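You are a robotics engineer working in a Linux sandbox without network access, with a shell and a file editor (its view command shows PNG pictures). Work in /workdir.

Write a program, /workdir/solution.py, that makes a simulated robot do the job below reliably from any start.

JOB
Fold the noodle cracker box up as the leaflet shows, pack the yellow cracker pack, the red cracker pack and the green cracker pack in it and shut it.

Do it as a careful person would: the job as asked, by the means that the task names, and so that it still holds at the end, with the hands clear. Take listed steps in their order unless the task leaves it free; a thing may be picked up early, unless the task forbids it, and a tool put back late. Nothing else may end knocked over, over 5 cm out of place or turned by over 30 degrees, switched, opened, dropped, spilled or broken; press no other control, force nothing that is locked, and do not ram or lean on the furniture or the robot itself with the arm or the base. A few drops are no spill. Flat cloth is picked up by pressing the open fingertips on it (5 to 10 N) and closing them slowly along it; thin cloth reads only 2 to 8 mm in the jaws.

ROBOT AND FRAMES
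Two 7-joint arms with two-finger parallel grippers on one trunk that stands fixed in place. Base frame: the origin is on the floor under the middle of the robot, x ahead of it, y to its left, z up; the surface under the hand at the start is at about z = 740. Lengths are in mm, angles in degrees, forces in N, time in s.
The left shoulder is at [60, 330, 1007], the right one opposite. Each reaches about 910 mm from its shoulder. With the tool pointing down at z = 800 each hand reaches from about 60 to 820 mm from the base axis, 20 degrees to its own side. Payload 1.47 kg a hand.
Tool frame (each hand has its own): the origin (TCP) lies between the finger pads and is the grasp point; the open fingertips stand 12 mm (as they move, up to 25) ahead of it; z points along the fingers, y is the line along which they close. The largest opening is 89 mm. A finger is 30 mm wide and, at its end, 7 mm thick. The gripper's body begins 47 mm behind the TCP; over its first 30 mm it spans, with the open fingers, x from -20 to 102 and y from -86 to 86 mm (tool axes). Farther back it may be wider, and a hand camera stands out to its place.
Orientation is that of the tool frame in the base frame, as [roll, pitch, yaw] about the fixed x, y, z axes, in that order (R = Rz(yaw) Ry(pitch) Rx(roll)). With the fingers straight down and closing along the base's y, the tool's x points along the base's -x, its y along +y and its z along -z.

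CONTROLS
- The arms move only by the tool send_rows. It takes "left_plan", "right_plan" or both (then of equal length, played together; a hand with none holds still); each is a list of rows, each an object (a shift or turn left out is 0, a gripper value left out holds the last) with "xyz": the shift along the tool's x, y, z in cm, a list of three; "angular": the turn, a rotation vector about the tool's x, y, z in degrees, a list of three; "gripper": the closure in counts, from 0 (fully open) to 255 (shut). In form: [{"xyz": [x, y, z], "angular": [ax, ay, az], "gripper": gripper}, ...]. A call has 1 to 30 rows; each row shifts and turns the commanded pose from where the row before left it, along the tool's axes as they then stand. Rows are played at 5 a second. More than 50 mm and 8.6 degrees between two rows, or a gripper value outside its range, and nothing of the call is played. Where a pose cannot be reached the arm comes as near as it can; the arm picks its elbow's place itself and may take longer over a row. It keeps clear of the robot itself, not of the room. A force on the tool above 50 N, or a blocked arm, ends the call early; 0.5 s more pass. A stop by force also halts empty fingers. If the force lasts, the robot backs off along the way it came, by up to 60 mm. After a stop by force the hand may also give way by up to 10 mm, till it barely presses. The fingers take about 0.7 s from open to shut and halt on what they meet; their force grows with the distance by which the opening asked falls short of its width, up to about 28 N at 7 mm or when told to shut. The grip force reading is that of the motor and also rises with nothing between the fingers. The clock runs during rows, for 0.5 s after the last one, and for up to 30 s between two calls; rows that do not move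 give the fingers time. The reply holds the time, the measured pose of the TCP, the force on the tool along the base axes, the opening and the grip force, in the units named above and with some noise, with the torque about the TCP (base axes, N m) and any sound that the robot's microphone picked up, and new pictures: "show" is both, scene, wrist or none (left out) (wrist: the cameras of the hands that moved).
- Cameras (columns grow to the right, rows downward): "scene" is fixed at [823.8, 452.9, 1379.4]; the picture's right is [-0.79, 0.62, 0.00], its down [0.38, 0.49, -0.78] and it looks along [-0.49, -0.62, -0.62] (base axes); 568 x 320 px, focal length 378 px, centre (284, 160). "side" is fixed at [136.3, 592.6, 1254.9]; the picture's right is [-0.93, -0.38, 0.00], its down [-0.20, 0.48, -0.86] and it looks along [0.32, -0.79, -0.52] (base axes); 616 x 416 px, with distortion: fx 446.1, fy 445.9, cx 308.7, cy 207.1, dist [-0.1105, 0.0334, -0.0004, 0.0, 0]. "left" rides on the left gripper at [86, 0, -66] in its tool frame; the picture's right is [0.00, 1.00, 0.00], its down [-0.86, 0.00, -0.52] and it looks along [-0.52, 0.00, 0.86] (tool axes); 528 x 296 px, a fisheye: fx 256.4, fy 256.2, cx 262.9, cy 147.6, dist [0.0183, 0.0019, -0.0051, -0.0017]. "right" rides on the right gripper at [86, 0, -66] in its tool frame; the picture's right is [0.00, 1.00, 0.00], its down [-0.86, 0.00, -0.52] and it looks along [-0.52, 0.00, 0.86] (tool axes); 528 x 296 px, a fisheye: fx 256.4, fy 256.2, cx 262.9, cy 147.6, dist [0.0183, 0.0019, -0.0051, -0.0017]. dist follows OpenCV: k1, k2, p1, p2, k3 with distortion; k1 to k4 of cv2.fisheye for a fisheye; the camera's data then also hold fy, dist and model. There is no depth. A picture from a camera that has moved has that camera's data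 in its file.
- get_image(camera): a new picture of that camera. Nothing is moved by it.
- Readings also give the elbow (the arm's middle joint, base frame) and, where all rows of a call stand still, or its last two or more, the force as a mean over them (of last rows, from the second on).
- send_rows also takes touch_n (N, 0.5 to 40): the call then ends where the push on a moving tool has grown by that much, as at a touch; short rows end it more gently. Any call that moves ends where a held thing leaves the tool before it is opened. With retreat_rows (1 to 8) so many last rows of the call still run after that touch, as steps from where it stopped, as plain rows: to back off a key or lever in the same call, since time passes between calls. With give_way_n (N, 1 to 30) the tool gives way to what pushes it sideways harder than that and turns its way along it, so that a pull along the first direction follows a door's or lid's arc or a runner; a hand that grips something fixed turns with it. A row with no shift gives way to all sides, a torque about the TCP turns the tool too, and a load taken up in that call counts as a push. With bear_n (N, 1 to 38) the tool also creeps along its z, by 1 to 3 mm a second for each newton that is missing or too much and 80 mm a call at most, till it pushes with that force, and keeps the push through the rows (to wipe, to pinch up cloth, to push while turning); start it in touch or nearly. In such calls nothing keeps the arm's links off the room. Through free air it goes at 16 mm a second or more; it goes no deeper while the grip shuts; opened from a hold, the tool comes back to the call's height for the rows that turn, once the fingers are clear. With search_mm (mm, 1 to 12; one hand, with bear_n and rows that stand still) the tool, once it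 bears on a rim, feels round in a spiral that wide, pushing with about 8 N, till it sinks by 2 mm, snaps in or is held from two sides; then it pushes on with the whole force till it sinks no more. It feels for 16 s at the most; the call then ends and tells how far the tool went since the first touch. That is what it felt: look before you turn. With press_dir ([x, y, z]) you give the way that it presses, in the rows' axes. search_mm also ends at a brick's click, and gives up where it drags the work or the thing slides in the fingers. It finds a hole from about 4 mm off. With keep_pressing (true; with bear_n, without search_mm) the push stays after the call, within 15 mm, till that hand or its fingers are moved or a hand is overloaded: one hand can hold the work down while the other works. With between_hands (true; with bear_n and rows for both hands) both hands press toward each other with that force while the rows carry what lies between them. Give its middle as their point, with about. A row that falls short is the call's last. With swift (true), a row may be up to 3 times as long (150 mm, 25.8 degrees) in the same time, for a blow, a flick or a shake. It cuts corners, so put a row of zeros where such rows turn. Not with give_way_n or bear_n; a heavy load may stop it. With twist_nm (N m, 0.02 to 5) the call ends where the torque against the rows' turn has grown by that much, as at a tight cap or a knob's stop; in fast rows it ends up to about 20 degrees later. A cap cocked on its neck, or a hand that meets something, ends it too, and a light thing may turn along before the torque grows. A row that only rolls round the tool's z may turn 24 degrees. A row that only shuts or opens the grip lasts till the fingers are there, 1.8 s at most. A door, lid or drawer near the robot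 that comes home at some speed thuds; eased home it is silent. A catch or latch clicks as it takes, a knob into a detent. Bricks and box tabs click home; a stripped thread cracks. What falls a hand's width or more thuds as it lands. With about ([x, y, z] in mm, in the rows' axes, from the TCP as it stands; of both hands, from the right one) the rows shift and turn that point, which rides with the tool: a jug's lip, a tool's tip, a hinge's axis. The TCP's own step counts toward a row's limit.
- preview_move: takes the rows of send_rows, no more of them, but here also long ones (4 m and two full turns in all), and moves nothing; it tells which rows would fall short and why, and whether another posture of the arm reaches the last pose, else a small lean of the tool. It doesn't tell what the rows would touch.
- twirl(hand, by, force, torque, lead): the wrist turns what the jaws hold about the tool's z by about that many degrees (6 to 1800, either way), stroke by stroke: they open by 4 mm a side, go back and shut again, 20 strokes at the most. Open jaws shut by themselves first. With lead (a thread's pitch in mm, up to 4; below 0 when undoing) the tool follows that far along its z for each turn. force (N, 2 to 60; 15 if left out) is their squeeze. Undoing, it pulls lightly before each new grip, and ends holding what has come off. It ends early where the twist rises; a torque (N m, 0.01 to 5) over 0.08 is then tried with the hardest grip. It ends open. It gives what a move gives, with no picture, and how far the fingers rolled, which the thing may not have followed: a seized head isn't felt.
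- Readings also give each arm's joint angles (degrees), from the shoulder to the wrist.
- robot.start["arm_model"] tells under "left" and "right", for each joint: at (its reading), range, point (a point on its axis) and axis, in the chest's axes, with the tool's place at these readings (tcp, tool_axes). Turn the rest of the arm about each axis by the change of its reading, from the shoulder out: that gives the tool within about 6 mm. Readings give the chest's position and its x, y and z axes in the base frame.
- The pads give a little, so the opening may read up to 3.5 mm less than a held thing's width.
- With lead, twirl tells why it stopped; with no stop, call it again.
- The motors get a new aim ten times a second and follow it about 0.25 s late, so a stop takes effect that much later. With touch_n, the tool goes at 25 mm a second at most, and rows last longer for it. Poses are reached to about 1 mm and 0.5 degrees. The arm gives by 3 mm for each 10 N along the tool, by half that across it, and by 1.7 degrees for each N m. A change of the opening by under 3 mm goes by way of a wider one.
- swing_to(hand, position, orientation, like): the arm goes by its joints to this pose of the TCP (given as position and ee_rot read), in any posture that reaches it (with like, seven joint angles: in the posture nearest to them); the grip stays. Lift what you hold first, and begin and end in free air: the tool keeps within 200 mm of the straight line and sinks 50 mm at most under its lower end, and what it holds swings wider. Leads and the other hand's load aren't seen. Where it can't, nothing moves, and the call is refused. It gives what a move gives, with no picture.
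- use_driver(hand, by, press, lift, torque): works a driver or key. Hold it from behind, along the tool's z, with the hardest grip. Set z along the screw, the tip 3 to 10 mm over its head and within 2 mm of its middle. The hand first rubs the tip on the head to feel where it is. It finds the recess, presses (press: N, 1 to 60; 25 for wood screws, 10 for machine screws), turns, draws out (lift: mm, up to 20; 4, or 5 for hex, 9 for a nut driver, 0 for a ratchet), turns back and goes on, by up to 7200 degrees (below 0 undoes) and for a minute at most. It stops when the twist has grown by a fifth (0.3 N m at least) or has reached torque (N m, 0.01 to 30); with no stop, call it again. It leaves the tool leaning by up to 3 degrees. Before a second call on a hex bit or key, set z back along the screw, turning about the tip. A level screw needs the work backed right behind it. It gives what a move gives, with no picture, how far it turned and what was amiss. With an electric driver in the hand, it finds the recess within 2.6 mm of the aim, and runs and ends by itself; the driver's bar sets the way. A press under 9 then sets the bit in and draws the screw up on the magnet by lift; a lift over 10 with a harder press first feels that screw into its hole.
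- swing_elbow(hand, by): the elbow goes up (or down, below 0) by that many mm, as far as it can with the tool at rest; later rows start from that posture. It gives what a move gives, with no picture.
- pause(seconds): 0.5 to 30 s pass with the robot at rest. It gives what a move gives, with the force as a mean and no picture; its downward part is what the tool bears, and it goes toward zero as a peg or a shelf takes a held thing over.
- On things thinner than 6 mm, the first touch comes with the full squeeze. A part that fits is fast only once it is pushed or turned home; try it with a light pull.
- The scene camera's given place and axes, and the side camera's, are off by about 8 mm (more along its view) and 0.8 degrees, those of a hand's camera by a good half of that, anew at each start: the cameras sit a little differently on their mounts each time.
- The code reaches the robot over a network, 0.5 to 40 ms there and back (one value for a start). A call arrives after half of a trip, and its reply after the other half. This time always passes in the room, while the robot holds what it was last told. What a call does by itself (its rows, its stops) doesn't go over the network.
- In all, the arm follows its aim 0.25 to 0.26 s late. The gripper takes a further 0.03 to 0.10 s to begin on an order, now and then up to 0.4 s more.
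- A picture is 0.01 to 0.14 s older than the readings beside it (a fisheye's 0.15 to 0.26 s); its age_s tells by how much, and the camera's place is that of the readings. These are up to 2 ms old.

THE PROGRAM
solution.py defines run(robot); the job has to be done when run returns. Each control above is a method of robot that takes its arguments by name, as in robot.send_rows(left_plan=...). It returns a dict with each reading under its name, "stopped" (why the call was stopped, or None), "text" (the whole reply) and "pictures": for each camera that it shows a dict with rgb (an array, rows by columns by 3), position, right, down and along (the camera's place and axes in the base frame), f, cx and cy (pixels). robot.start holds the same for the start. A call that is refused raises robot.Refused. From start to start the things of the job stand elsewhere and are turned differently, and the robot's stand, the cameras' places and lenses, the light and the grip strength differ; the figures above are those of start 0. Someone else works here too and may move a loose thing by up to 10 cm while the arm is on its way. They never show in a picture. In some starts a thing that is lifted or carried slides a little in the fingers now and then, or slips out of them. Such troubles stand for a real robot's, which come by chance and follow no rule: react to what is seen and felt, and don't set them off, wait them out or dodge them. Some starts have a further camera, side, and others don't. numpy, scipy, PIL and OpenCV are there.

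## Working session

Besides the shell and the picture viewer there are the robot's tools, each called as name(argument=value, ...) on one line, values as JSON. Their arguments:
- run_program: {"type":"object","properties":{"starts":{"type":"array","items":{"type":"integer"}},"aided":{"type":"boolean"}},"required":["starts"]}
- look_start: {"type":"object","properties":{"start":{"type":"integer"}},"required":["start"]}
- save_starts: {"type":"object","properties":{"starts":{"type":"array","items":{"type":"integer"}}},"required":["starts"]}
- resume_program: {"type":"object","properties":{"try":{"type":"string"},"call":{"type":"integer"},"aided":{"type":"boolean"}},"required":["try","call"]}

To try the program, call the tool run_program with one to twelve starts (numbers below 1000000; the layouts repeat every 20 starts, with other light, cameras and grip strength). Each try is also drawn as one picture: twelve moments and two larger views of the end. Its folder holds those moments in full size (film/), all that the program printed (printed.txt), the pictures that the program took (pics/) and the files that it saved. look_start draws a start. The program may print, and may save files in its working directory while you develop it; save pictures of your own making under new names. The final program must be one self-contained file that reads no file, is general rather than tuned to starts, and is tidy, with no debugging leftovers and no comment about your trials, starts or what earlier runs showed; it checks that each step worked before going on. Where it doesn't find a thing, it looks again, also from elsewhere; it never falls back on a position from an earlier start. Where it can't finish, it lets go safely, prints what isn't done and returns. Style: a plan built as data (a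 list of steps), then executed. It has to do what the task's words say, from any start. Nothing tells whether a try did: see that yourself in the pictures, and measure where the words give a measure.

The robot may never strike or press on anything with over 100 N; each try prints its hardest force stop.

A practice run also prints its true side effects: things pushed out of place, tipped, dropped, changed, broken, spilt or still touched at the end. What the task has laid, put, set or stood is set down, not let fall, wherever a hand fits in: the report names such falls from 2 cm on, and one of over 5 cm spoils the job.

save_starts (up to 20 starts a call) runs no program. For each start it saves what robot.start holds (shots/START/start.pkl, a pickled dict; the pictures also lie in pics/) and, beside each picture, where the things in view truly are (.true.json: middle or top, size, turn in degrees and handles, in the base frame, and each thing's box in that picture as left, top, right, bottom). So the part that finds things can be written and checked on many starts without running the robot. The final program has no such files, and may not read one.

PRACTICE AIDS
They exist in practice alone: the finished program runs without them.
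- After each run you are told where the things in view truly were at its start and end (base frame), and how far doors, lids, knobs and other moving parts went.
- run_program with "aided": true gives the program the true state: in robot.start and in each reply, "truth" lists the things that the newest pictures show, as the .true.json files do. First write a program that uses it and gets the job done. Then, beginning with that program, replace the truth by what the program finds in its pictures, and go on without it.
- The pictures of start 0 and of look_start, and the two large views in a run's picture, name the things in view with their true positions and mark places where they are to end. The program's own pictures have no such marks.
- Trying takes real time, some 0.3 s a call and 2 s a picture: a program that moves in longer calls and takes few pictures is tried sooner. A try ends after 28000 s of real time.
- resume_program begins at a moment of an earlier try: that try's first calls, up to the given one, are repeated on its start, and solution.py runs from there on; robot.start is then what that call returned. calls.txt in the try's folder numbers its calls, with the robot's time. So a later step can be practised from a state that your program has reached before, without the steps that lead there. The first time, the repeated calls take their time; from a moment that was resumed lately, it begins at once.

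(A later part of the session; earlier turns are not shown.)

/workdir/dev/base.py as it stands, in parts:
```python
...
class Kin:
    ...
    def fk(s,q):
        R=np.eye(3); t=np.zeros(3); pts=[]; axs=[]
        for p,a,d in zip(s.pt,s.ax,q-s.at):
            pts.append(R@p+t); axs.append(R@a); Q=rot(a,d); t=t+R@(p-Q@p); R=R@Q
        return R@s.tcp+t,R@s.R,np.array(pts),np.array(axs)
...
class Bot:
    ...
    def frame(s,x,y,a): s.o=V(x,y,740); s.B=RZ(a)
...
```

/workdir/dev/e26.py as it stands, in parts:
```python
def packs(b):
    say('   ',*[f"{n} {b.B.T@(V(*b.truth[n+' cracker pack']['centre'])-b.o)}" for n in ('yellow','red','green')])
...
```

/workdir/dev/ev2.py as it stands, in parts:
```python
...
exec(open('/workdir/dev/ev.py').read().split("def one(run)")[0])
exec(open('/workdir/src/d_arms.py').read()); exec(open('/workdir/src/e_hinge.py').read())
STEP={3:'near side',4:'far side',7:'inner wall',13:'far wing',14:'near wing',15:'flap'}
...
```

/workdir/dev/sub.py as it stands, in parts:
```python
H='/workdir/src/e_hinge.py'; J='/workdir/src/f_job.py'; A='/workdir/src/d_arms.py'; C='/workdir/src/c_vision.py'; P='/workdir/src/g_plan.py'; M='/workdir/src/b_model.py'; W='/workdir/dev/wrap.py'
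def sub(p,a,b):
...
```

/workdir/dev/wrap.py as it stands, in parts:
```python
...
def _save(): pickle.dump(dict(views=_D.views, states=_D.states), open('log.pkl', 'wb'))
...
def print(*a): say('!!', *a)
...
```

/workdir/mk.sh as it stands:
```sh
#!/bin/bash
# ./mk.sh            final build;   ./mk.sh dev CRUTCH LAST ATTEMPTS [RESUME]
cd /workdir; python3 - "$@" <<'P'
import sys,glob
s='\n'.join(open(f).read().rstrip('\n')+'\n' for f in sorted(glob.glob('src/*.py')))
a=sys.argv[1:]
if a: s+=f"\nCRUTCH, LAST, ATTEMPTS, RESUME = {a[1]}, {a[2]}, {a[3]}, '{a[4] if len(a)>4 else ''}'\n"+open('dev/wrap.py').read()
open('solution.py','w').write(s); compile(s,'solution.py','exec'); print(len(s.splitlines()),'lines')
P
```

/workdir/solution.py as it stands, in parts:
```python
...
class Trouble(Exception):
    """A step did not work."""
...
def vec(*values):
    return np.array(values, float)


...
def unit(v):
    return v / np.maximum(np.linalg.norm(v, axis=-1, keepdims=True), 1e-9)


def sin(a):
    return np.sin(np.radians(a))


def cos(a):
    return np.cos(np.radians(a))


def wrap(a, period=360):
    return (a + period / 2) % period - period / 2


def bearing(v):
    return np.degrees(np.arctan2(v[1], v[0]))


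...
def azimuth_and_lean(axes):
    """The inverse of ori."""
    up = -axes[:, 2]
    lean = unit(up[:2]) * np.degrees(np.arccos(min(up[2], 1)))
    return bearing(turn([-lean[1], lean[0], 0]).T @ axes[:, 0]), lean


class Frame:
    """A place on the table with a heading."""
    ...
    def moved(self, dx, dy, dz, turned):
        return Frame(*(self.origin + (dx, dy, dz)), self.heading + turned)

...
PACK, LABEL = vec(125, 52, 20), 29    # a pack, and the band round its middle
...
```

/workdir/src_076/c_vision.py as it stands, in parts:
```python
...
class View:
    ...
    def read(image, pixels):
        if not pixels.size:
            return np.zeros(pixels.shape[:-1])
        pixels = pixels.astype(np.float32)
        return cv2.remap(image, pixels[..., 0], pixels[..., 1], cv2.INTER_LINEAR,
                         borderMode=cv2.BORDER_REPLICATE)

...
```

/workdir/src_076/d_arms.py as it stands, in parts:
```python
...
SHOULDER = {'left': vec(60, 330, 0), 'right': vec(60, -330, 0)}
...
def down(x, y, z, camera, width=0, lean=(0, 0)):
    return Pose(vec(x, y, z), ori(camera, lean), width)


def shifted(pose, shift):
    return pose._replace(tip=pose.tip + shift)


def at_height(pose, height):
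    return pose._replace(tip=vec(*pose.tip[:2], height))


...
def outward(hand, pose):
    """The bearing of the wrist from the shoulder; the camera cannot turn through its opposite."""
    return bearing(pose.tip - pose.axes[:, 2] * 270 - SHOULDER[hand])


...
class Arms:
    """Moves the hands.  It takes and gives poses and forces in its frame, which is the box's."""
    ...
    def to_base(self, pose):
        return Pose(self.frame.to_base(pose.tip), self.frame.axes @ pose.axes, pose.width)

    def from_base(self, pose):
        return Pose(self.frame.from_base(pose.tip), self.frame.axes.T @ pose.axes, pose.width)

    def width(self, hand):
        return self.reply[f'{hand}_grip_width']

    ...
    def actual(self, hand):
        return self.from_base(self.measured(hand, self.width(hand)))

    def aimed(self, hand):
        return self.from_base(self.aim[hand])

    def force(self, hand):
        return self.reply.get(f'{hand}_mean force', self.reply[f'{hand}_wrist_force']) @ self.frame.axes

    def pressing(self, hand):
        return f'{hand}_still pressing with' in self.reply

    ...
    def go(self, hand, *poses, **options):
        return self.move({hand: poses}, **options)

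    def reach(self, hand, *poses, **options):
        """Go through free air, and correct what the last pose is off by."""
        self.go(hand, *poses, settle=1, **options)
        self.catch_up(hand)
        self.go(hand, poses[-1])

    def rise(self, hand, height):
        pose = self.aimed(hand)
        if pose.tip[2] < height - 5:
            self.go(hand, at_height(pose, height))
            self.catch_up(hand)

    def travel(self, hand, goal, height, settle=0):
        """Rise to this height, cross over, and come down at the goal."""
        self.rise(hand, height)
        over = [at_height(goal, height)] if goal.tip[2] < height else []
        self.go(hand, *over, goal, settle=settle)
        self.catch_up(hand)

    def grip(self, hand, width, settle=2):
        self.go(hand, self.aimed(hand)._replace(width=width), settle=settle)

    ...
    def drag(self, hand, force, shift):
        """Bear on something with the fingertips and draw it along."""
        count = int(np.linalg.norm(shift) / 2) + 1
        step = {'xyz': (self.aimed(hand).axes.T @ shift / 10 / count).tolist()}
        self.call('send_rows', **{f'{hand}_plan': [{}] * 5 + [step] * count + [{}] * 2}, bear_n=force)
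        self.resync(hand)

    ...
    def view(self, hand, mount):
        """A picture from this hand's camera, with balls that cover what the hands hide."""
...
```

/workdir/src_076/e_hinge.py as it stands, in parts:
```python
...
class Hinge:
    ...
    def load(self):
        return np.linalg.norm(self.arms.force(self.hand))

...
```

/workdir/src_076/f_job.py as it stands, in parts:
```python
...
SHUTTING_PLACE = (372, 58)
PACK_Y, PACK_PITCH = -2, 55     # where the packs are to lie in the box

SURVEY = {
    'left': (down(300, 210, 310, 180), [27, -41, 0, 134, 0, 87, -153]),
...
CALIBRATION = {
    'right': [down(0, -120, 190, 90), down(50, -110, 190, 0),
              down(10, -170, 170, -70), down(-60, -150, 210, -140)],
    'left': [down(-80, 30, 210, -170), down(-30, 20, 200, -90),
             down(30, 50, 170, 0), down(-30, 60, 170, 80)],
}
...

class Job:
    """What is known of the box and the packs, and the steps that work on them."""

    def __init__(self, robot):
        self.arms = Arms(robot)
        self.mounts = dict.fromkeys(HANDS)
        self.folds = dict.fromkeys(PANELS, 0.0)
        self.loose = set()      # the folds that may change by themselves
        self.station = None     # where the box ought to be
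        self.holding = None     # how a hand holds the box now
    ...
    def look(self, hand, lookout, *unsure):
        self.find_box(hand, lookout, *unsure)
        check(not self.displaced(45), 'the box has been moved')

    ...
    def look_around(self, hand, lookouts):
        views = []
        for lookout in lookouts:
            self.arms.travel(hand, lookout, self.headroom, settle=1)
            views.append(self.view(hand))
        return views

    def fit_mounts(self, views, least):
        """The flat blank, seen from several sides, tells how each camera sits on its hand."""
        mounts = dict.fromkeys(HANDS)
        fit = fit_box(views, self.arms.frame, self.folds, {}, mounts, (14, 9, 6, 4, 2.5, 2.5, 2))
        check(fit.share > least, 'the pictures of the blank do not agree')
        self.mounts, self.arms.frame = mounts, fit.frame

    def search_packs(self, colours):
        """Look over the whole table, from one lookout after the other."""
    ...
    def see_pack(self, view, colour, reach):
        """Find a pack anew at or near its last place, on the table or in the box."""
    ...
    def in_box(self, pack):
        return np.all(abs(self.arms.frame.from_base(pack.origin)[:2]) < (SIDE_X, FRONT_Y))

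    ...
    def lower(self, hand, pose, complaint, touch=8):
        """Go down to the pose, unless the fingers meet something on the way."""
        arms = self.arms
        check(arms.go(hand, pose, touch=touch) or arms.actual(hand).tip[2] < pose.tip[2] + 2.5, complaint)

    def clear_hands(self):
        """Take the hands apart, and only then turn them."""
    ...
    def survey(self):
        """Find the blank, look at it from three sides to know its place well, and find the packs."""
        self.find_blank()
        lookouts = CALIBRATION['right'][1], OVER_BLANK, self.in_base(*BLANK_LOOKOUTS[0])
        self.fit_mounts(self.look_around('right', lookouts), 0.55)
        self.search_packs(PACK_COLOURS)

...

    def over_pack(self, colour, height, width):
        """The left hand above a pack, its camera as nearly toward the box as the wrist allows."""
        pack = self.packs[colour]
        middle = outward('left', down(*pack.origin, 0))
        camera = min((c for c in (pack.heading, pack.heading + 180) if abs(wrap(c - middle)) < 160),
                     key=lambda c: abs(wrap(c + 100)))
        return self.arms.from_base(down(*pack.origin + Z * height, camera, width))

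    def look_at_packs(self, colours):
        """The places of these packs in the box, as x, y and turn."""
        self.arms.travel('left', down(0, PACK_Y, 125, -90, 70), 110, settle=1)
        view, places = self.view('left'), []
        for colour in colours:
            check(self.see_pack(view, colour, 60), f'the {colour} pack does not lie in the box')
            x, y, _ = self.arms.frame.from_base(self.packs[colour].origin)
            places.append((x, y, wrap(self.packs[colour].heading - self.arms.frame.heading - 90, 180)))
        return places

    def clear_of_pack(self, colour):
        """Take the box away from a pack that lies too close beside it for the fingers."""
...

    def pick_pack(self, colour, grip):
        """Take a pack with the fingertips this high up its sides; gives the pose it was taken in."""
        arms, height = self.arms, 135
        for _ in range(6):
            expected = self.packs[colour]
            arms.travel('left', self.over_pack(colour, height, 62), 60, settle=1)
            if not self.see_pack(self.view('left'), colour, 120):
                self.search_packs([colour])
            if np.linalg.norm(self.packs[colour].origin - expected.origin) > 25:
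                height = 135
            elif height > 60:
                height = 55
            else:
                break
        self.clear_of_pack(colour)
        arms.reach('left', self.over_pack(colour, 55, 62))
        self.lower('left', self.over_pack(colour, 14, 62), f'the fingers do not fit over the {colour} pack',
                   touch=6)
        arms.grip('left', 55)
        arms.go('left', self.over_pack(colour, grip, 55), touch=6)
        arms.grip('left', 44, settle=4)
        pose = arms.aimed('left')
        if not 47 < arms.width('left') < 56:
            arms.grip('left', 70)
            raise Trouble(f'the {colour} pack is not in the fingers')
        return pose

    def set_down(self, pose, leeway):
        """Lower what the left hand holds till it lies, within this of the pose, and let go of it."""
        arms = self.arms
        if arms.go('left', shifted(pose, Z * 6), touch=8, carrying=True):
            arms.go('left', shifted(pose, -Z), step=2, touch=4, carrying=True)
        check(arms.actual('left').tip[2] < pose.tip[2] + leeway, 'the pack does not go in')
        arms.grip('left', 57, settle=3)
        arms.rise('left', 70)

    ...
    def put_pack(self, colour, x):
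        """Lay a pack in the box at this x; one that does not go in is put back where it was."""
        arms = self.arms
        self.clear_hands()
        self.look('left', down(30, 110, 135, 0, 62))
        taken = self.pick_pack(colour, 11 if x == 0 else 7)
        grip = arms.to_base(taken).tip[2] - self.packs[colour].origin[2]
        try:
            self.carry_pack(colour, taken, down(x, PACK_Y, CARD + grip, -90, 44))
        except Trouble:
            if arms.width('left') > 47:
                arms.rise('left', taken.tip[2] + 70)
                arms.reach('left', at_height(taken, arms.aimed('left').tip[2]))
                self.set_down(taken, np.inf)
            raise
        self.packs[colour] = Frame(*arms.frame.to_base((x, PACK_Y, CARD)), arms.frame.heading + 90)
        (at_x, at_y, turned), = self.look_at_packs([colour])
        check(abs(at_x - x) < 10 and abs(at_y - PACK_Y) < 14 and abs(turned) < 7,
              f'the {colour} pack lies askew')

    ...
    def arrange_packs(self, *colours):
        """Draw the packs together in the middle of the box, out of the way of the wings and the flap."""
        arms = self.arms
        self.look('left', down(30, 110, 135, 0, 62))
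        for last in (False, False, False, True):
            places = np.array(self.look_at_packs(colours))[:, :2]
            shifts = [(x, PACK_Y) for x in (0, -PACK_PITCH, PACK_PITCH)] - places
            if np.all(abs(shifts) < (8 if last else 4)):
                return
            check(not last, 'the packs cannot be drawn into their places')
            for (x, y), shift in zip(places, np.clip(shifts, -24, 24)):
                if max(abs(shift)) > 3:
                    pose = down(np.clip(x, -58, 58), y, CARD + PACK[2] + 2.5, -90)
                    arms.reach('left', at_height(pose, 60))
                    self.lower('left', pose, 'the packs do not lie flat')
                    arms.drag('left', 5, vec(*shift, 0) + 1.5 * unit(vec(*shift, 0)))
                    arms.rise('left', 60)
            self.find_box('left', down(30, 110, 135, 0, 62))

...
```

```bash
cd /workdir; cat src/c_vision.py | sed -n 235,360p; cat dev/inject.py; cat mkx.sh; cat dev/xbase.py | head -40; cat s.sh l.sh
```

```text
def measure_box(view, frame, folds, loose, unsure):
    """Fit the box near frame, or wherever it has gone, with its loose folds.

    The folds named in unsure get another angle if the picture clearly speaks for it.
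    """
    play, mounts = dict.fromkeys(loose, PLAY), None if view.calibrated else {view.hand: None}

    def merit(fit):
        return support(view, fit.frame, fit.folds)

    def fit_from(start, folds):
        fit = fit_box([view], start, folds, play, mounts)
        if view.calibrated:
            fit = max(fit, fit_box([view], start, folds, play, reaches=(4, 2.5, 2.5)), key=merit)
        for name in unsure if fit.share else ():
            others = [other for place in (fit.frame, start) for other in refit(place, folds, fit, name)]
            fit = max([fit] + [other for other in others if merit(other) > merit(fit) + 8], key=merit)
        return fit

    def refit(place, folds, fit, name):
        guess = max(other_folds(name), key=lambda guess: support(view, place, {**fit.folds, **guess}))
        if max(abs(angle - folds[fold]) for fold, angle in guess.items()) > 3:
            yield fit_box([view], place, {**folds, **guess}, play, reaches=(6, 4, 2.5))

    def fit_anywhere(folds):
        return fit_from(search_box(view, frame, folds, 140, range(-42, 43, 6)), folds)

    def refolded(fit):
        return any(abs(fit.folds[name] - folds[name]) > 8 for name in unsure)

    fit = fit_from(frame, folds)
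    if fit.share < 0.8 or refolded(fit):
        fit = max(fit, fit_anywhere(folds), key=merit)
    if refolded(fit):
        changed = {fold: fit.folds[fold] for name in unsure for fold in other_folds(name)[0]}
        fit = max(fit, fit_anywhere({**folds, **changed}), key=merit)
    return fit


def board_colours(view, frame):
    """The flat blank's colours in the picture, where it is not burnt out; green counts as 1."""
    points = frame.to_base([[(x, y, CARD) for x in range(-90, 91, 10)] for y in range(-290, 180, 10)])
    colours = view.read(view.rgb, view.project(points))[view.shows(points)]
    colours = colours[(colours.max(axis=1) < 245) & (colours[:, 1] > 60)]
    return colours / colours[:, 1:2]


def tint(view, colour):
    """How strongly each pixel has a pack's colour: above 0 on the pack, below 0 on wood and board."""
    red, green, blue = cv2.split(cv2.GaussianBlur(view.rgb * np.float32(view.gains), (0, 0), 0.7))
    excess, neutral = {
        'yellow': (np.minimum(green, np.minimum(3 * green - 1.5 * red, 4 * red - 3.3 * green)) - blue, 0.12),
        'red': (red - 1.5 * np.maximum(green, blue) + 0.5 * blue, 0.14),
        'green': (green - np.maximum(red, 0.8 * blue), 0.01),
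    }[colour]
    return np.clip((excess / (red + green + blue + 20) - neutral) * 1000, -70, 200)


def pack_edges(eye):
    """Points on a pack's outline as seen from the eye and on its label's borders, with the way out."""
    points, outs = [], []
    for out, half, along, length in ((X, PACK[0] / 2, Y, PACK[1]), (Y, PACK[1] / 2, X, PACK[0]),
                                     (X, LABEL / 2, Y, PACK[1])):
        for sign in (1, -1):
            height = 0 if half > LABEL / 2 and sign * eye @ out > half else PACK[2]
            for s in np.linspace(-0.42, 0.42, 16):
                points.append(sign * half * out + s * length * along + height * Z)
                outs.append(sign * out)
    return np.array(points), np.array(outs)


def fit_pack(view, colour, frame):
    """Fit a pack that lies flat to its edges; gives its place and the share that fits."""
    image, share = tint(view, colour), 0
    scale = np.clip(view.picture['f'] / np.linalg.norm(view.eye - frame.origin), 1, 1.7)
    for reach in scale * vec(13, 9, 6, 4, 2.5, 2.5):
        points, outs = pack_edges(frame.from_base(view.eye))
        seen = view.shows(frame.to_base(points))
        if seen.sum() < 36:
            return frame, 0
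        points, outs = points[seen], outs[seen]
        pixels = view.project(frame.to_base(points))
        normals = unit(view.project(frame.to_base(points + np.cross(outs, Z))) - pixels)[:, ::-1] * (1, -1)
        normals *= np.sign(np.sum(normals * (view.project(frame.to_base(points + outs)) - pixels),
                                  axis=1))[:, None]
        offsets, contrast = view.find_steps(image + 170, pixels, normals, reach)
        targets = pixels + normals * np.where(contrast > 0.08, offsets, 50)[:, None]

        def residuals(values):
            moved = frame.moved(*values[:2], 0, values[2]).to_base(points + outs * (*values[3:], 0))
            return np.sum((view.project(moved) - targets) * normals, axis=1)

        values = solve(residuals, np.zeros(5), vec(20, 20, 10, 0.5, 1), 0.7 * reach)
        share = np.sum(abs(residuals(values)) < 1.6 * scale) / (seen.sum() + 0.15 * np.sum(~seen))
        frame = frame.moved(*values[:2], 0, values[2])
    return frame, share


def find_pack(view, colour, middle, reach):
    """The place of a pack that lies within reach of middle, or None."""
    cell, half = 3, 78
    image, valid = view.from_above(tint(view, colour), middle + Z * PACK[2] * 0.6, reach + half, cell)
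    image = np.clip(cv2.dilate(image, np.ones((2, 2))), 0, 50) / 50 * valid.astype(np.float32)
    steps, headings, scores = np.arange(-half, half + 1, cell), range(0, 180, 6), []
    for heading in headings:
        along = abs(steps[None] * cos(heading) + steps[:, None] * sin(heading))
        across = abs(steps[:, None] * cos(heading) - steps[None] * sin(heading))
        outside = np.maximum(along - PACK[0] / 2, across - PACK[1] / 2)
        tray = (outside < 0) & (np.hypot(along - 36, across) > 20)
        ring = (outside > 5) & (outside < 14)
        shape = np.float32(tray / tray.sum() - ring / ring.sum())
        scores.append(cv2.matchTemplate(image, shape, cv2.TM_CCORR))
    score, best = np.max(scores, axis=0), np.argmax(scores, axis=0)
    found, least = None, 0.63
    for _ in range(4):
        _, top, _, (column, row) = cv2.minMaxLoc(score)
        if top < 0.25 or least > 0.9:
            break
        place = middle + (column * cell - reach, row * cell - reach, 0)
        frame, share = fit_pack(view, colour, Frame(*place, headings[best[row, column]]))
        if share > least:
            found, least = frame, share
        cv2.circle(score, (column, row), 15, 0, -1)
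    return found


# ---- injected interruptions (first attempts only)
class _I: rng = None; armed = False
_move0 = Arms.move
def _move(self, *a, **k):
    if _I.armed and _I.rng.random() < RATE and not any(s.name == 'withdraw' for s in traceback.extract_stack()):
        _I.armed = False; raise Trouble('INJECTED at ' + ' < '.join(f'{s.name}:{s.lineno}' for s in traceback.extract_stack()[::-1] if s.name not in ('_move', 'go', 'reach', 'travel', 'rise', 'grip'))[:70])
    return _move0(self, *a, **k)
Arms.move = _move
_attempt1 = attempt
def attempt(job, goal, *rest):
    if _I.rng is None: _I.rng = np.random.default_rng(int(abs(sum(job.arms.robot.start['left_position'])) * 10) + SEED)
    _I.armed = [s[0] for s in _ALL].index(goal) >= FIRST
    try: return _attempt1(job, goal, *rest)
    finally: _I.armed = False
#!/bin/bash
# ./mkx.sh dev/xN.py : experiment = src + wrapper + file
cd /workdir; ./mk.sh dev 0 99 4 >/dev/null; cat dev/xbase.py "$1" >> solution.py; python3 -m py_compile solution.py

def begin(robot):
    j = Job.__new__(Job); _init(j, _R(robot)); _D.job = j; _take(robot.start)
    j.arms.frame = Frame(*_D.frame.origin, _D.frame.heading)
    return j, j.arms
def tab():
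    f = _D.folds; a, b, c = f['front wall'], f['wall top'], f['inner wall']
    return f"FW{a} WT{b} IW{c} tabY {86.5 + 48.3 * cos(a) + 7.1 * cos(a + b) + 49.3 * cos(a + b + c):.2f} z {1.5 + 48.3 * sin(a) + 7.1 * sin(a + b) + 49.3 * sin(a + b + c):.2f}"
#!/bin/bash
# ./s.sh RUN : troubles, stops and bad fits of each start
for d in runs/$1_start*; do echo "=== $d: $(grep '^## [0-9]' $d/log.txt | tail -1 | cut -c1-70)"; grep -E '^!!|STOP|REACH|BAD|Error' $d/log.txt | sed -E 's/ (NS|FS|NFE|FFE|NBE|FBE)[=?]-?[0-9]+//g; s/  +/ /g' | cut -c1-${2:-190}; done
#!/bin/bash
# ./l.sh RUN_startS STEP [DROP-regex] : log of one step
awk -v k="$2" '/^## /{on=($2==k)} on' runs/$1/log.txt | sed -E "s/ (${3:-ZZZ})[=?]-?[0-9]+//g; s/  +/ /g; s/\[ /[/g" | cut -c1-${W:-170}
```

```bash
cd /workdir; python3 - <<'P'
import glob,json,pickle,numpy as np
B={}; exec(open('/workdir/dev/base.py').read(),B)
st=pickle.load(open('shots/116/start.pkl','rb'))
k=B['Kin'](st['arm_model']['left'],np.array(st['chest position']))
best=[]
for e in range(-3,60,3):
    q=np.array([0,30,0,e,0,60,0.]); t,R,pts,ax=k.fk(q); print(e,round(np.linalg.norm(pts[5]-pts[1]),1),end='; ')
print(); print(pts.round(), t.round(), np.linalg.norm(t-pts[5]))
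for S in (102,107,119):
    for f in glob.glob(f'shots/{S}/pics/*.true.json'):
        d=json.load(open(f)); d=d if isinstance(d,list) else d.get('things',d)
        for t in d:
            if 'leaflet' in t['name']: print(S,t); break
P
ls runs/076_start216/pics | head; ls runs/076_start216; find runs -name "*.true.json" | head -3; sed -n 1,75p src/c_vision.py
```

```text
-3 632.5; 0 636.1; 3 639.2; 6 641.9; 9 644.2; 12 646.0; 15 647.4; 18 648.3; 21 648.8; 24 648.9; 27 648.5; 30 647.7; 33 646.4; 36 644.7; 39 642.5; 42 640.0; 45 636.9; 48 633.5; 51 629.6; 54 625.3; 57 620.6; 
[[  60.  330. 1007.]
 [  60.  330. 1007.]
 [ 206.  330. 1261.]
 [ 252.  330. 1235.]
 [ 590.  330. 1330.]
 [ 590.  330. 1330.]
 [ 706.  330. 1290.]] [ 788.  330. 1164.] 258.22071954047385
102 {'name': 'box leaflet', 'centre': [712.0, -77.0, 873.0], 'size': [420.0, 193.0, 265.0], 'yaw': -93.0, 'tilt': 0, 'foot_top_z': [740.0, 1005.0], 'box': [181, 140, 282, 245]}
102 {'name': 'box leaflet', 'centre': [712.0, -77.0, 873.0], 'size': [420.0, 193.0, 265.0], 'yaw': -93.0, 'tilt': 0, 'foot_top_z': [740.0, 1005.0], 'box': [155, 38, 261, 187]}
102 {'name': 'box leaflet', 'centre': [712.0, -77.0, 873.0], 'size': [420.0, 193.0, 265.0], 'yaw': -93.0, 'tilt': 0, 'foot_top_z': [740.0, 1005.0], 'box': [120, 150, 402, 320]}
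102 {'name': 'box leaflet', 'centre': [712.0, -77.0, 873.0], 'size': [420.0, 193.0, 265.0], 'yaw': -93.0, 'tilt': 0, 'foot_top_z': [740.0, 1005.0], 'box': [8, 165, 228, 338]}
107 {'name': 'box leaflet', 'centre': [722.0, -151.0, 873.0], 'size': [420.0, 193.0, 265.0], 'yaw': -93.0, 'tilt': 0, 'foot_top_z': [740.0, 1005.0], 'box': [94, 66, 290, 252]}
107 {'name': 'box leaflet', 'centre': [722.0, -151.0, 873.0], 'size': [420.0, 193.0, 265.0], 'yaw': -93.0, 'tilt': 0, 'foot_top_z': [740.0, 1005.0], 'box': [122, 64, 207, 233]}
107 {'name': 'box leaflet', 'centre': [722.0, -151.0, 873.0], 'size': [420.0, 193.0, 265.0], 'yaw': -93.0, 'tilt': 0, 'foot_top_z': [740.0, 1005.0], 'box': [99, 163, 416, 339]}
107 {'name': 'box leaflet', 'centre': [722.0, -151.0, 873.0], 'size': [420.0, 193.0, 265.0], 'yaw': -93.0, 'tilt': 0, 'foot_top_z': [740.0, 1005.0], 'box': [-19, 169, 209, 361]}
119 {'name': 'box leaflet', 'centre': [715.0, -222.0, 873.0], 'size': [420.0, 193.0, 265.0], 'yaw': -85.0, 'tilt': 0, 'foot_top_z': [740.0, 1005.0], 'box': [12, 85, 160, 332]}
119 {'name': 'box leaflet', 'centre': [715.0, -222.0, 873.0], 'size': [420.0, 193.0, 265.0], 'yaw': -85.0, 'tilt': 0, 'foot_top_z': [740.0, 1005.0], 'box': [147, 0, 325, 128]}
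119 {'name': 'box leaflet', 'centre': [715.0, -222.0, 873.0], 'size': [420.0, 193.0, 265.0], 'yaw': -85.0, 'tilt': 0, 'foot_top_z': [740.0, 1005.0], 'box': [142, 151, 462, 337]}
119 {'name': 'box leaflet', 'centre': [715.0, -222.0, 873.0], 'size': [420.0, 193.0, 265.0], 'yaw': -85.0, 'tilt': 0, 'foot_top_z': [740.0, 1005.0], 'box': [-16, 153, 206, 348]}
000_left.json
000_left.png
000_right.json
000_right.png
000_scene.json
000_scene.png
000_side.json
000_side.png
008_right.json
008_right.png
calls.txt
film
film.png
log.pkl
log.txt
pics
printed.txt
solution.py

# --------------------------------------------------------------- seeing

LEAST_STEP = 0.12   # the contrast of an edge
PLAY = 2.5          # how far a fold may be off its usual angle
BOARD_COLOUR = vec(1.11, 1, 0.82)   # red, green and blue of the board in white light


class View:
    """A hand camera's picture; mount is the error of the camera's place (shift, turn), if known."""

    def __init__(self, hand, picture, blobs, mount):
        self.hand, self.picture, self.blobs = hand, picture, blobs
        self.rgb = np.asarray(picture['rgb'], np.float32)
        self.pale = cv2.GaussianBlur(self.rgb[..., 1], (0, 0), 0.7)
        self.gains = np.ones(3)
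        self.calibrated = mount is not None
        self.set_mount(mount if self.calibrated else np.zeros(6))

    def set_mount(self, mount):
        axes = np.array([self.picture[key] for key in ('right', 'down', 'along')], float).T
        self.eye = np.asarray(self.picture['position'], float) + axes @ mount[:3]
        self.axes = axes @ turn(mount[3:])

    def project(self, points):
        p = self.picture
        local = (points - self.eye) @ self.axes
        radius = np.hypot(local[..., 0], local[..., 1]) + 1e-9
        angle = np.arctan2(radius, local[..., 2])
        bent = angle * (1 + sum(k * angle ** (2 * i + 2) for i, k in enumerate(p['dist'])))
        scale = np.where(angle < 1.35, bent, 10) / radius
        return local[..., :2] * scale[..., None] * (p['f'], p['fy']) + (p['cx'], p['cy'])

    def shows(self, points):
        """Which points lie in the picture and are not hidden by a hand."""
        pixels = self.project(points)
        height, width = self.pale.shape
        seen = np.all((pixels > 5) & (pixels < (width - 6, height - 6)), axis=-1)
        seen &= np.linalg.norm(pixels - (width / 2, height / 2), axis=-1) < 0.51 * width
        rays = points - self.eye
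        length = np.linalg.norm(rays, axis=-1)
        for centre, radius in self.blobs:
            along = np.clip(rays @ (centre - self.eye) / length, 0, length)
            nearest = self.eye + rays * (along / length)[..., None]
            seen &= np.linalg.norm(nearest - centre, axis=-1) > radius
        return seen

    @staticmethod
    def read(image, pixels):
        if not pixels.size:
            return np.zeros(pixels.shape[:-1])
        pixels = pixels.astype(np.float32)
        return cv2.remap(image, pixels[..., 0], pixels[..., 1], cv2.INTER_LINEAR,
                         borderMode=cv2.BORDER_REPLICATE)

    def from_above(self, image, middle, reach, cell):
        """The image laid on the level plane through middle, and where it is valid."""
        steps = np.arange(-reach, reach + cell / 2, cell)
        points = middle + steps[None, :, None] * X + steps[:, None, None] * Y
        return self.read(image, self.project(points)), self.shows(points)

    def find_steps(self, image, pixels, normals, reach):
        """Along each normal, the offset and the contrast of the best step from high to low."""
        offsets = np.arange(-reach - 2, reach + 2.1, 0.5)
        values = self.read(image, pixels[:, None] + normals[:, None] * offsets[None, :, None])
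        drop = values[:, :-4] - values[:, 4:]
        offsets = offsets[2:-2]
        peak = (drop[:, 1:-1] >= drop[:, :-2]) & (drop[:, 1:-1] > drop[:, 2:])
        contrast = drop[:, 1:-1] / (values[:, 1:-5] + 10)
        score = np.where(peak, contrast, 0) * np.exp(-0.5 * (offsets[1:-1] / (reach + 1)) ** 2)
        rows, best = np.arange(len(pixels)), score.argmax(axis=1)
        before, at, after = (drop[rows, best + i] for i in range(3))
        fine = 0.25 * (before - after) / np.minimum(before - 2 * at + after, -1e-6)
        found = np.where(peak[rows, best], contrast[rows, best], 0)
        return offsets[best + 1] + np.clip(fine, -0.25, 0.25), found
```

```bash
cd /workdir; cp solution.py dev/final_078.py; python3 - <<'P'
s=open('src/f_job.py').read()
def rep(a,b):
    global s
    assert s.count(a)==1,(s.count(a),a)
    s=s.replace(a,b)
rep("""PACK_Y, PACK_PITCH = -2, 55     # where the packs are to lie in the box
""","""PACK_Y, PACK_PITCH = -2, 55     # where the packs are to lie in the box
TOWARD_BOX = -100               # the left camera's azimuth with which a pack goes in without much turning
""")
rep("""class Job:
""",'''def along_pack(pack, toward):
    """Of the two ways along a pack to which the left camera can turn, the one nearer to this azimuth."""
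    middle = outward('left', down(*pack.origin, 0))
    return min((c for c in (pack.heading, pack.heading + 180) if abs(wrap(c - middle)) < 160),
               key=lambda c: abs(wrap(c - toward)))


def too_far_out(pack):
    """By how much a pack lies too far out for the upright left hand, or for its camera by the leaflet."""
    azimuth = along_pack(pack, TOWARD_BOX)
    camera = pack.origin + 102 * vec(cos(azimuth), sin(azimuth), 0)
    hand_out, camera_out = (np.linalg.norm((point - SHOULDER['left'])[:2]) for point in (pack.origin, camera))
    return max(hand_out - 690, min(camera_out - 690, camera[0] - 620))


class Job:
''')
a=s.index("    def over_pack("); b=s.index("    def look_at_packs(")
s=s[:a]+'''    def over_pack(self, colour, height, width, camera):
        """The left hand above a pack, its camera about this way; it leans where the arm is too short."""
        pack = self.packs[colour]
        out = (pack.origin - SHOULDER['left'])[:2]
        lean = -unit(out) * np.degrees(max(np.linalg.norm(out) + 0.12 * height - 720, 0) / 270)
        return self.arms.from_base(down(*pack.origin + Z * height, along_pack(pack, camera), width, lean))

    def pack_is_there(self, colour, height, camera, within=25):
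        """Look at a pack from this high above it; False if it has been moved."""
        expected = self.packs[colour]
        self.arms.travel('left', self.over_pack(colour, height, 62, camera), 60, settle=1)
        if not self.see_pack(self.view('left'), colour, 120):
            self.search_packs([colour])
        return np.linalg.norm(self.packs[colour].origin - expected.origin) < within

'''+s[b:]
a=s.index("    def pick_pack("); b=s.index("    def set_down(")
s=s[:a]+'''    def draw_pack(self, pose, shift):
        """Press the shut fingertips on a pack, just above which the pose is, and draw it along."""
        self.arms.reach('left', at_height(pose, 60))
        self.lower('left', pose, 'a pack does not lie flat')
        self.arms.drag('left', 5, shift)
        self.arms.rise('left', 60)

    def straddle_pack(self, colour, camera):
        """Lower the open fingers round a pack; if one meets something else, draw the pack away from that."""
        arms = self.arms
        arms.reach('left', self.over_pack(colour, 55, 62, camera))
        pose = self.over_pack(colour, 14, 62, camera)
        if arms.go('left', pose, touch=6) or arms.actual('left').tip[2] < pose.tip[2] + 2.5:
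            return True
        across = unit(pose.axes[:, 1] * (1, 1, 0))
        away = across * np.sign(across @ np.cross(arms.torque('left'), Z))
        if self.pack_is_there(colour, 55, camera, 4) and not self.in_box(self.packs[colour]):
            self.draw_pack(self.over_pack(colour, PACK[2] + 2.5, 0, camera), 18 * away)
            self.packs[colour] = self.packs[colour].moved(*arms.frame.axes @ away * 16, 0)
        return False

    def grip_pack(self, colour, grip, camera):
        """Shut the fingers on a pack with their tips this high up its sides; gives the hand's pose."""
        arms = self.arms
        arms.grip('left', 55)
        arms.go('left', self.over_pack(colour, grip, 55, camera), touch=6)
        arms.grip('left', 44, settle=4)
        pose = arms.aimed('left')
        if not 47 < arms.width('left') < 56:
            arms.grip('left', 70)
            raise Trouble(f'the {colour} pack is not in the fingers')
        return pose

    def pick_pack(self, colour, grip):
        """Take a pack, following it if it is moved; one that lies too far out is first set down nearer."""
        arms = self.arms
        for _ in range(4):
            self.look('left', down(30, 110, 135, 0, 62))
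            pack = self.packs[colour]
            excess, home = too_far_out(pack), unit((SHOULDER['left'] - pack.origin) * (1, 1, 0))
            camera = along_pack(pack, bearing(home) if excess > 0 else TOWARD_BOX)
            if not all(self.pack_is_there(colour, height, camera) for height in (135, 55)):
                continue
            self.clear_of_pack(colour)
            if not self.straddle_pack(colour, camera):
                continue
            if excess <= 0:
                return self.grip_pack(colour, grip, camera)
            taken, shift = self.grip_pack(colour, 7, camera), home * (excess + 30)
            lifted = shifted(taken, Z * 12)
            arms.go('left', lifted, shifted(lifted, shift @ arms.frame.axes), touch=8)
            self.packs[colour] = self.packs[colour].moved(*shift, 0)
            self.set_down(at_height(arms.aimed('left'), taken.tip[2]), np.inf)
        raise Trouble(f'the fingers do not get round the {colour} pack')

'''+s[b:]
rep("""        self.look('left', down(30, 110, 135, 0, 62))
        taken = self.pick_pack(""","""        taken = self.pick_pack(""")
rep("""                    arms.reach('left', at_height(pose, 60))
                    self.lower('left', pose, 'the packs do not lie flat')
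                    arms.drag('left', 5, vec(*shift, 0) + 1.5 * unit(vec(*shift, 0)))
                    arms.rise('left', 60)
""","""                    self.draw_pack(pose, vec(*shift, 0) + 1.5 * unit(vec(*shift, 0)))
""")
rep('''out of the way of the wings and the flap."""
        arms = self.arms
''','''out of the way of the wings and the flap."""
''')
open('src/f_job.py','w').write(s)
s=open('src/d_arms.py').read()
rep("""    def pressing(self, hand):""","""    def torque(self, hand):
        return self.reply[f'{hand}_torque'] @ self.frame.axes

    def pressing(self, hand):""")
open('src/d_arms.py','w').write(s)
P
cat > dev/x30.py <<'P'

# experiment: far packs and crowded packs, on the flat blank (the packs are only taken and put back)
def _pk(tag):
    say('PK', tag, {c: (f.origin.round(), round(f.heading), t) for c, (f, t) in _D.packs.items()})
def _put(j, colour, place, turned=0):
    a = j.arms; taken = j.pick_pack(colour, 7); t = a.to_base(taken); cam = azimuth_and_lean(t.axes)[0]
    z = t.tip[2]; out = vec(*place) - SHOULDER['left'][:2]
    lean = -unit(out) * np.degrees(max(np.linalg.norm(out) - 722, 0) / 270)
    goal = a.from_base(down(*place, z + 2, cam + turned, 44, lean))
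    mid = a.from_base(down(*t.tip[:2], z + 14, cam + turned, 44))
    a.go('left', shifted(taken, Z * 14), mid, shifted(goal, Z * 14), step=20, sweep=5); j.set_down(goal, np.inf)
    j.packs[colour] = Frame(*place, j.packs[colour].origin[2], cam + turned)
    j.clear_hands()
def _take_and_back(j, colour):
    for tries in range(3):
        try:
            j.clear_hands(); taken = j.pick_pack(colour, 11); say('TAKEN', j.arms.to_base(taken).tip, azimuth_and_lean(j.arms.to_base(taken).axes))
            j.arms.go('left', shifted(taken, Z * 10)); j.set_down(taken, np.inf); j.clear_hands(); return
        except Trouble as t: say('!! TROUBLE', t)
_torque = Arms.torque
def _tq(self, hand):
    t = _torque(self, hand); say('TORQUE x100', t * 100, 'force', self.force(hand)); return t
Arms.torque = _tq
def run(robot):
    try:
        j = Job(robot); a = j.arms
        j.survey(); j.clear_hands()
        views = j.look_around('left', CALIBRATION['left']); j.clear_hands(); j.fit_mounts(views, 0.6); j.headroom = 240
        g = j.packs['green'].origin; key = min(CASES, key=lambda k: np.hypot(*(g[:2] - k)))
        for kind, colour, *arg in CASES[key]:
            say('## 1', kind, colour, arg)
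            if kind == 'far':
                _put(j, colour, *arg); _pk('placed'); say('too far', too_far_out(j.packs[colour]))
            else:
                j.clear_hands(); cam = along_pack(j.packs[colour], -100); j.pack_is_there(colour, 135, cam)
                for _ in range(3):
                    pack = j.packs[colour]; d = vec(*arg[0], pack.origin[2]) - pack.origin
                    if np.linalg.norm(d) < 2.5: break
                    j.draw_pack(j.over_pack(colour, PACK[2] + 2.5, 0, cam), d @ a.frame.axes)
                    j.packs[colour] = pack.moved(*d, 0); j.pack_is_there(colour, 135, cam); _pk('drawn')
            _take_and_back(j, colour); _pk('after')
    except Exception: say('!! CRASH', traceback.format_exc())
    _save()
CASES = {
 (663, 73): [('far', 'green', (743, 71), 10), ('far', 'green', (762, 72), 0)],
 (625, 97): [('far', 'green', (718, 60), 0), ('far', 'green', (750, 80), 30)],
 (612, 215): [('far', 'green', (700, 170), 0), ('near', 'yellow', (385, 133))],
 (588, 81): [('far', 'green', (685, 70), 10), ('near', 'red', (444, 256))],
 (282, 88): [('near', 'yellow', (338, 82))],
 (566, -1): [('far', 'green', (655, -40), 0)],
}
P
./mkx.sh dev/x30.py; python3 -m pyflakes solution.py 2>/dev/null | head; python3 - <<'P'
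import glob,json
for S in (115,107,113):
    T={}
    for f in glob.glob(f'/workdir/shots/{S}/pics/*.true.json'):
        d=json.load(open(f)); d=d if isinstance(d,list) else d.get('things',d)
        for t in d:
            if 'slat' in t['name'] or 'pack' in t['name']: T[(t['name'],tuple(t['centre']))]=(t['size'],t['yaw'])
    print(S,sorted(T.items(),key=lambda kv:kv[0][1][1])[:5])
P
```

```text
115 [(('green cracker pack', (588.0, 81.0, 750.0)), ([125.0, 52.0, 20.0], -61.0)), (('yellow cracker pack', (431.0, 118.0, 750.0)), ([125.0, 52.0, 20.0], 27.0)), (('red cracker pack', (444.0, 223.0, 750.0)), ([125.0, 52.0, 20.0], 10.0)), (('bamboo slat', (405.0, 292.0, 756.0)), ([200.0, 24.0, 8.0], 0.0)), (('bamboo slat', (405.0, 346.0, 756.0)), ([200.0, 24.0, 8.0], 0.0))]
107 [(('yellow cracker pack', (428.0, 85.0, 750.0)), ([125.0, 52.0, 20.0], -17.0)), (('red cracker pack', (396.0, 205.0, 750.0)), ([125.0, 52.0, 20.0], 39.0)), (('green cracker pack', (612.0, 215.0, 750.0)), ([125.0, 52.0, 20.0], 131.0)), (('bamboo slat', (405.0, 292.0, 756.0)), ([200.0, 24.0, 8.0], 0.0)), (('bamboo slat', (405.0, 346.0, 756.0)), ([200.0, 24.0, 8.0], 0.0))]
113 [(('yellow cracker pack', (351.0, 81.0, 750.0)), ([125.0, 52.0, 20.0], 90.0)), (('red cracker pack', (474.0, 85.0, 750.0)), ([125.0, 52.0, 20.0], -102.0)), (('green cracker pack', (282.0, 88.0, 750.0)), ([125.0, 52.0, 20.0], -91.0)), (('bamboo slat', (405.0, 192.0, 756.0)), ([200.0, 24.0, 8.0], 0.0)), (('bamboo slat', (405.0, 246.0, 756.0)), ([200.0, 24.0, 8.0], 0.0))]
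```

```bash
cd /workdir; sed -i "s/(385, 133)/(357, 117)/; s/(444, 256)/(444, 242)/" dev/x30.py; ./mkx.sh dev/x30.py
```

```text
(no output)
```

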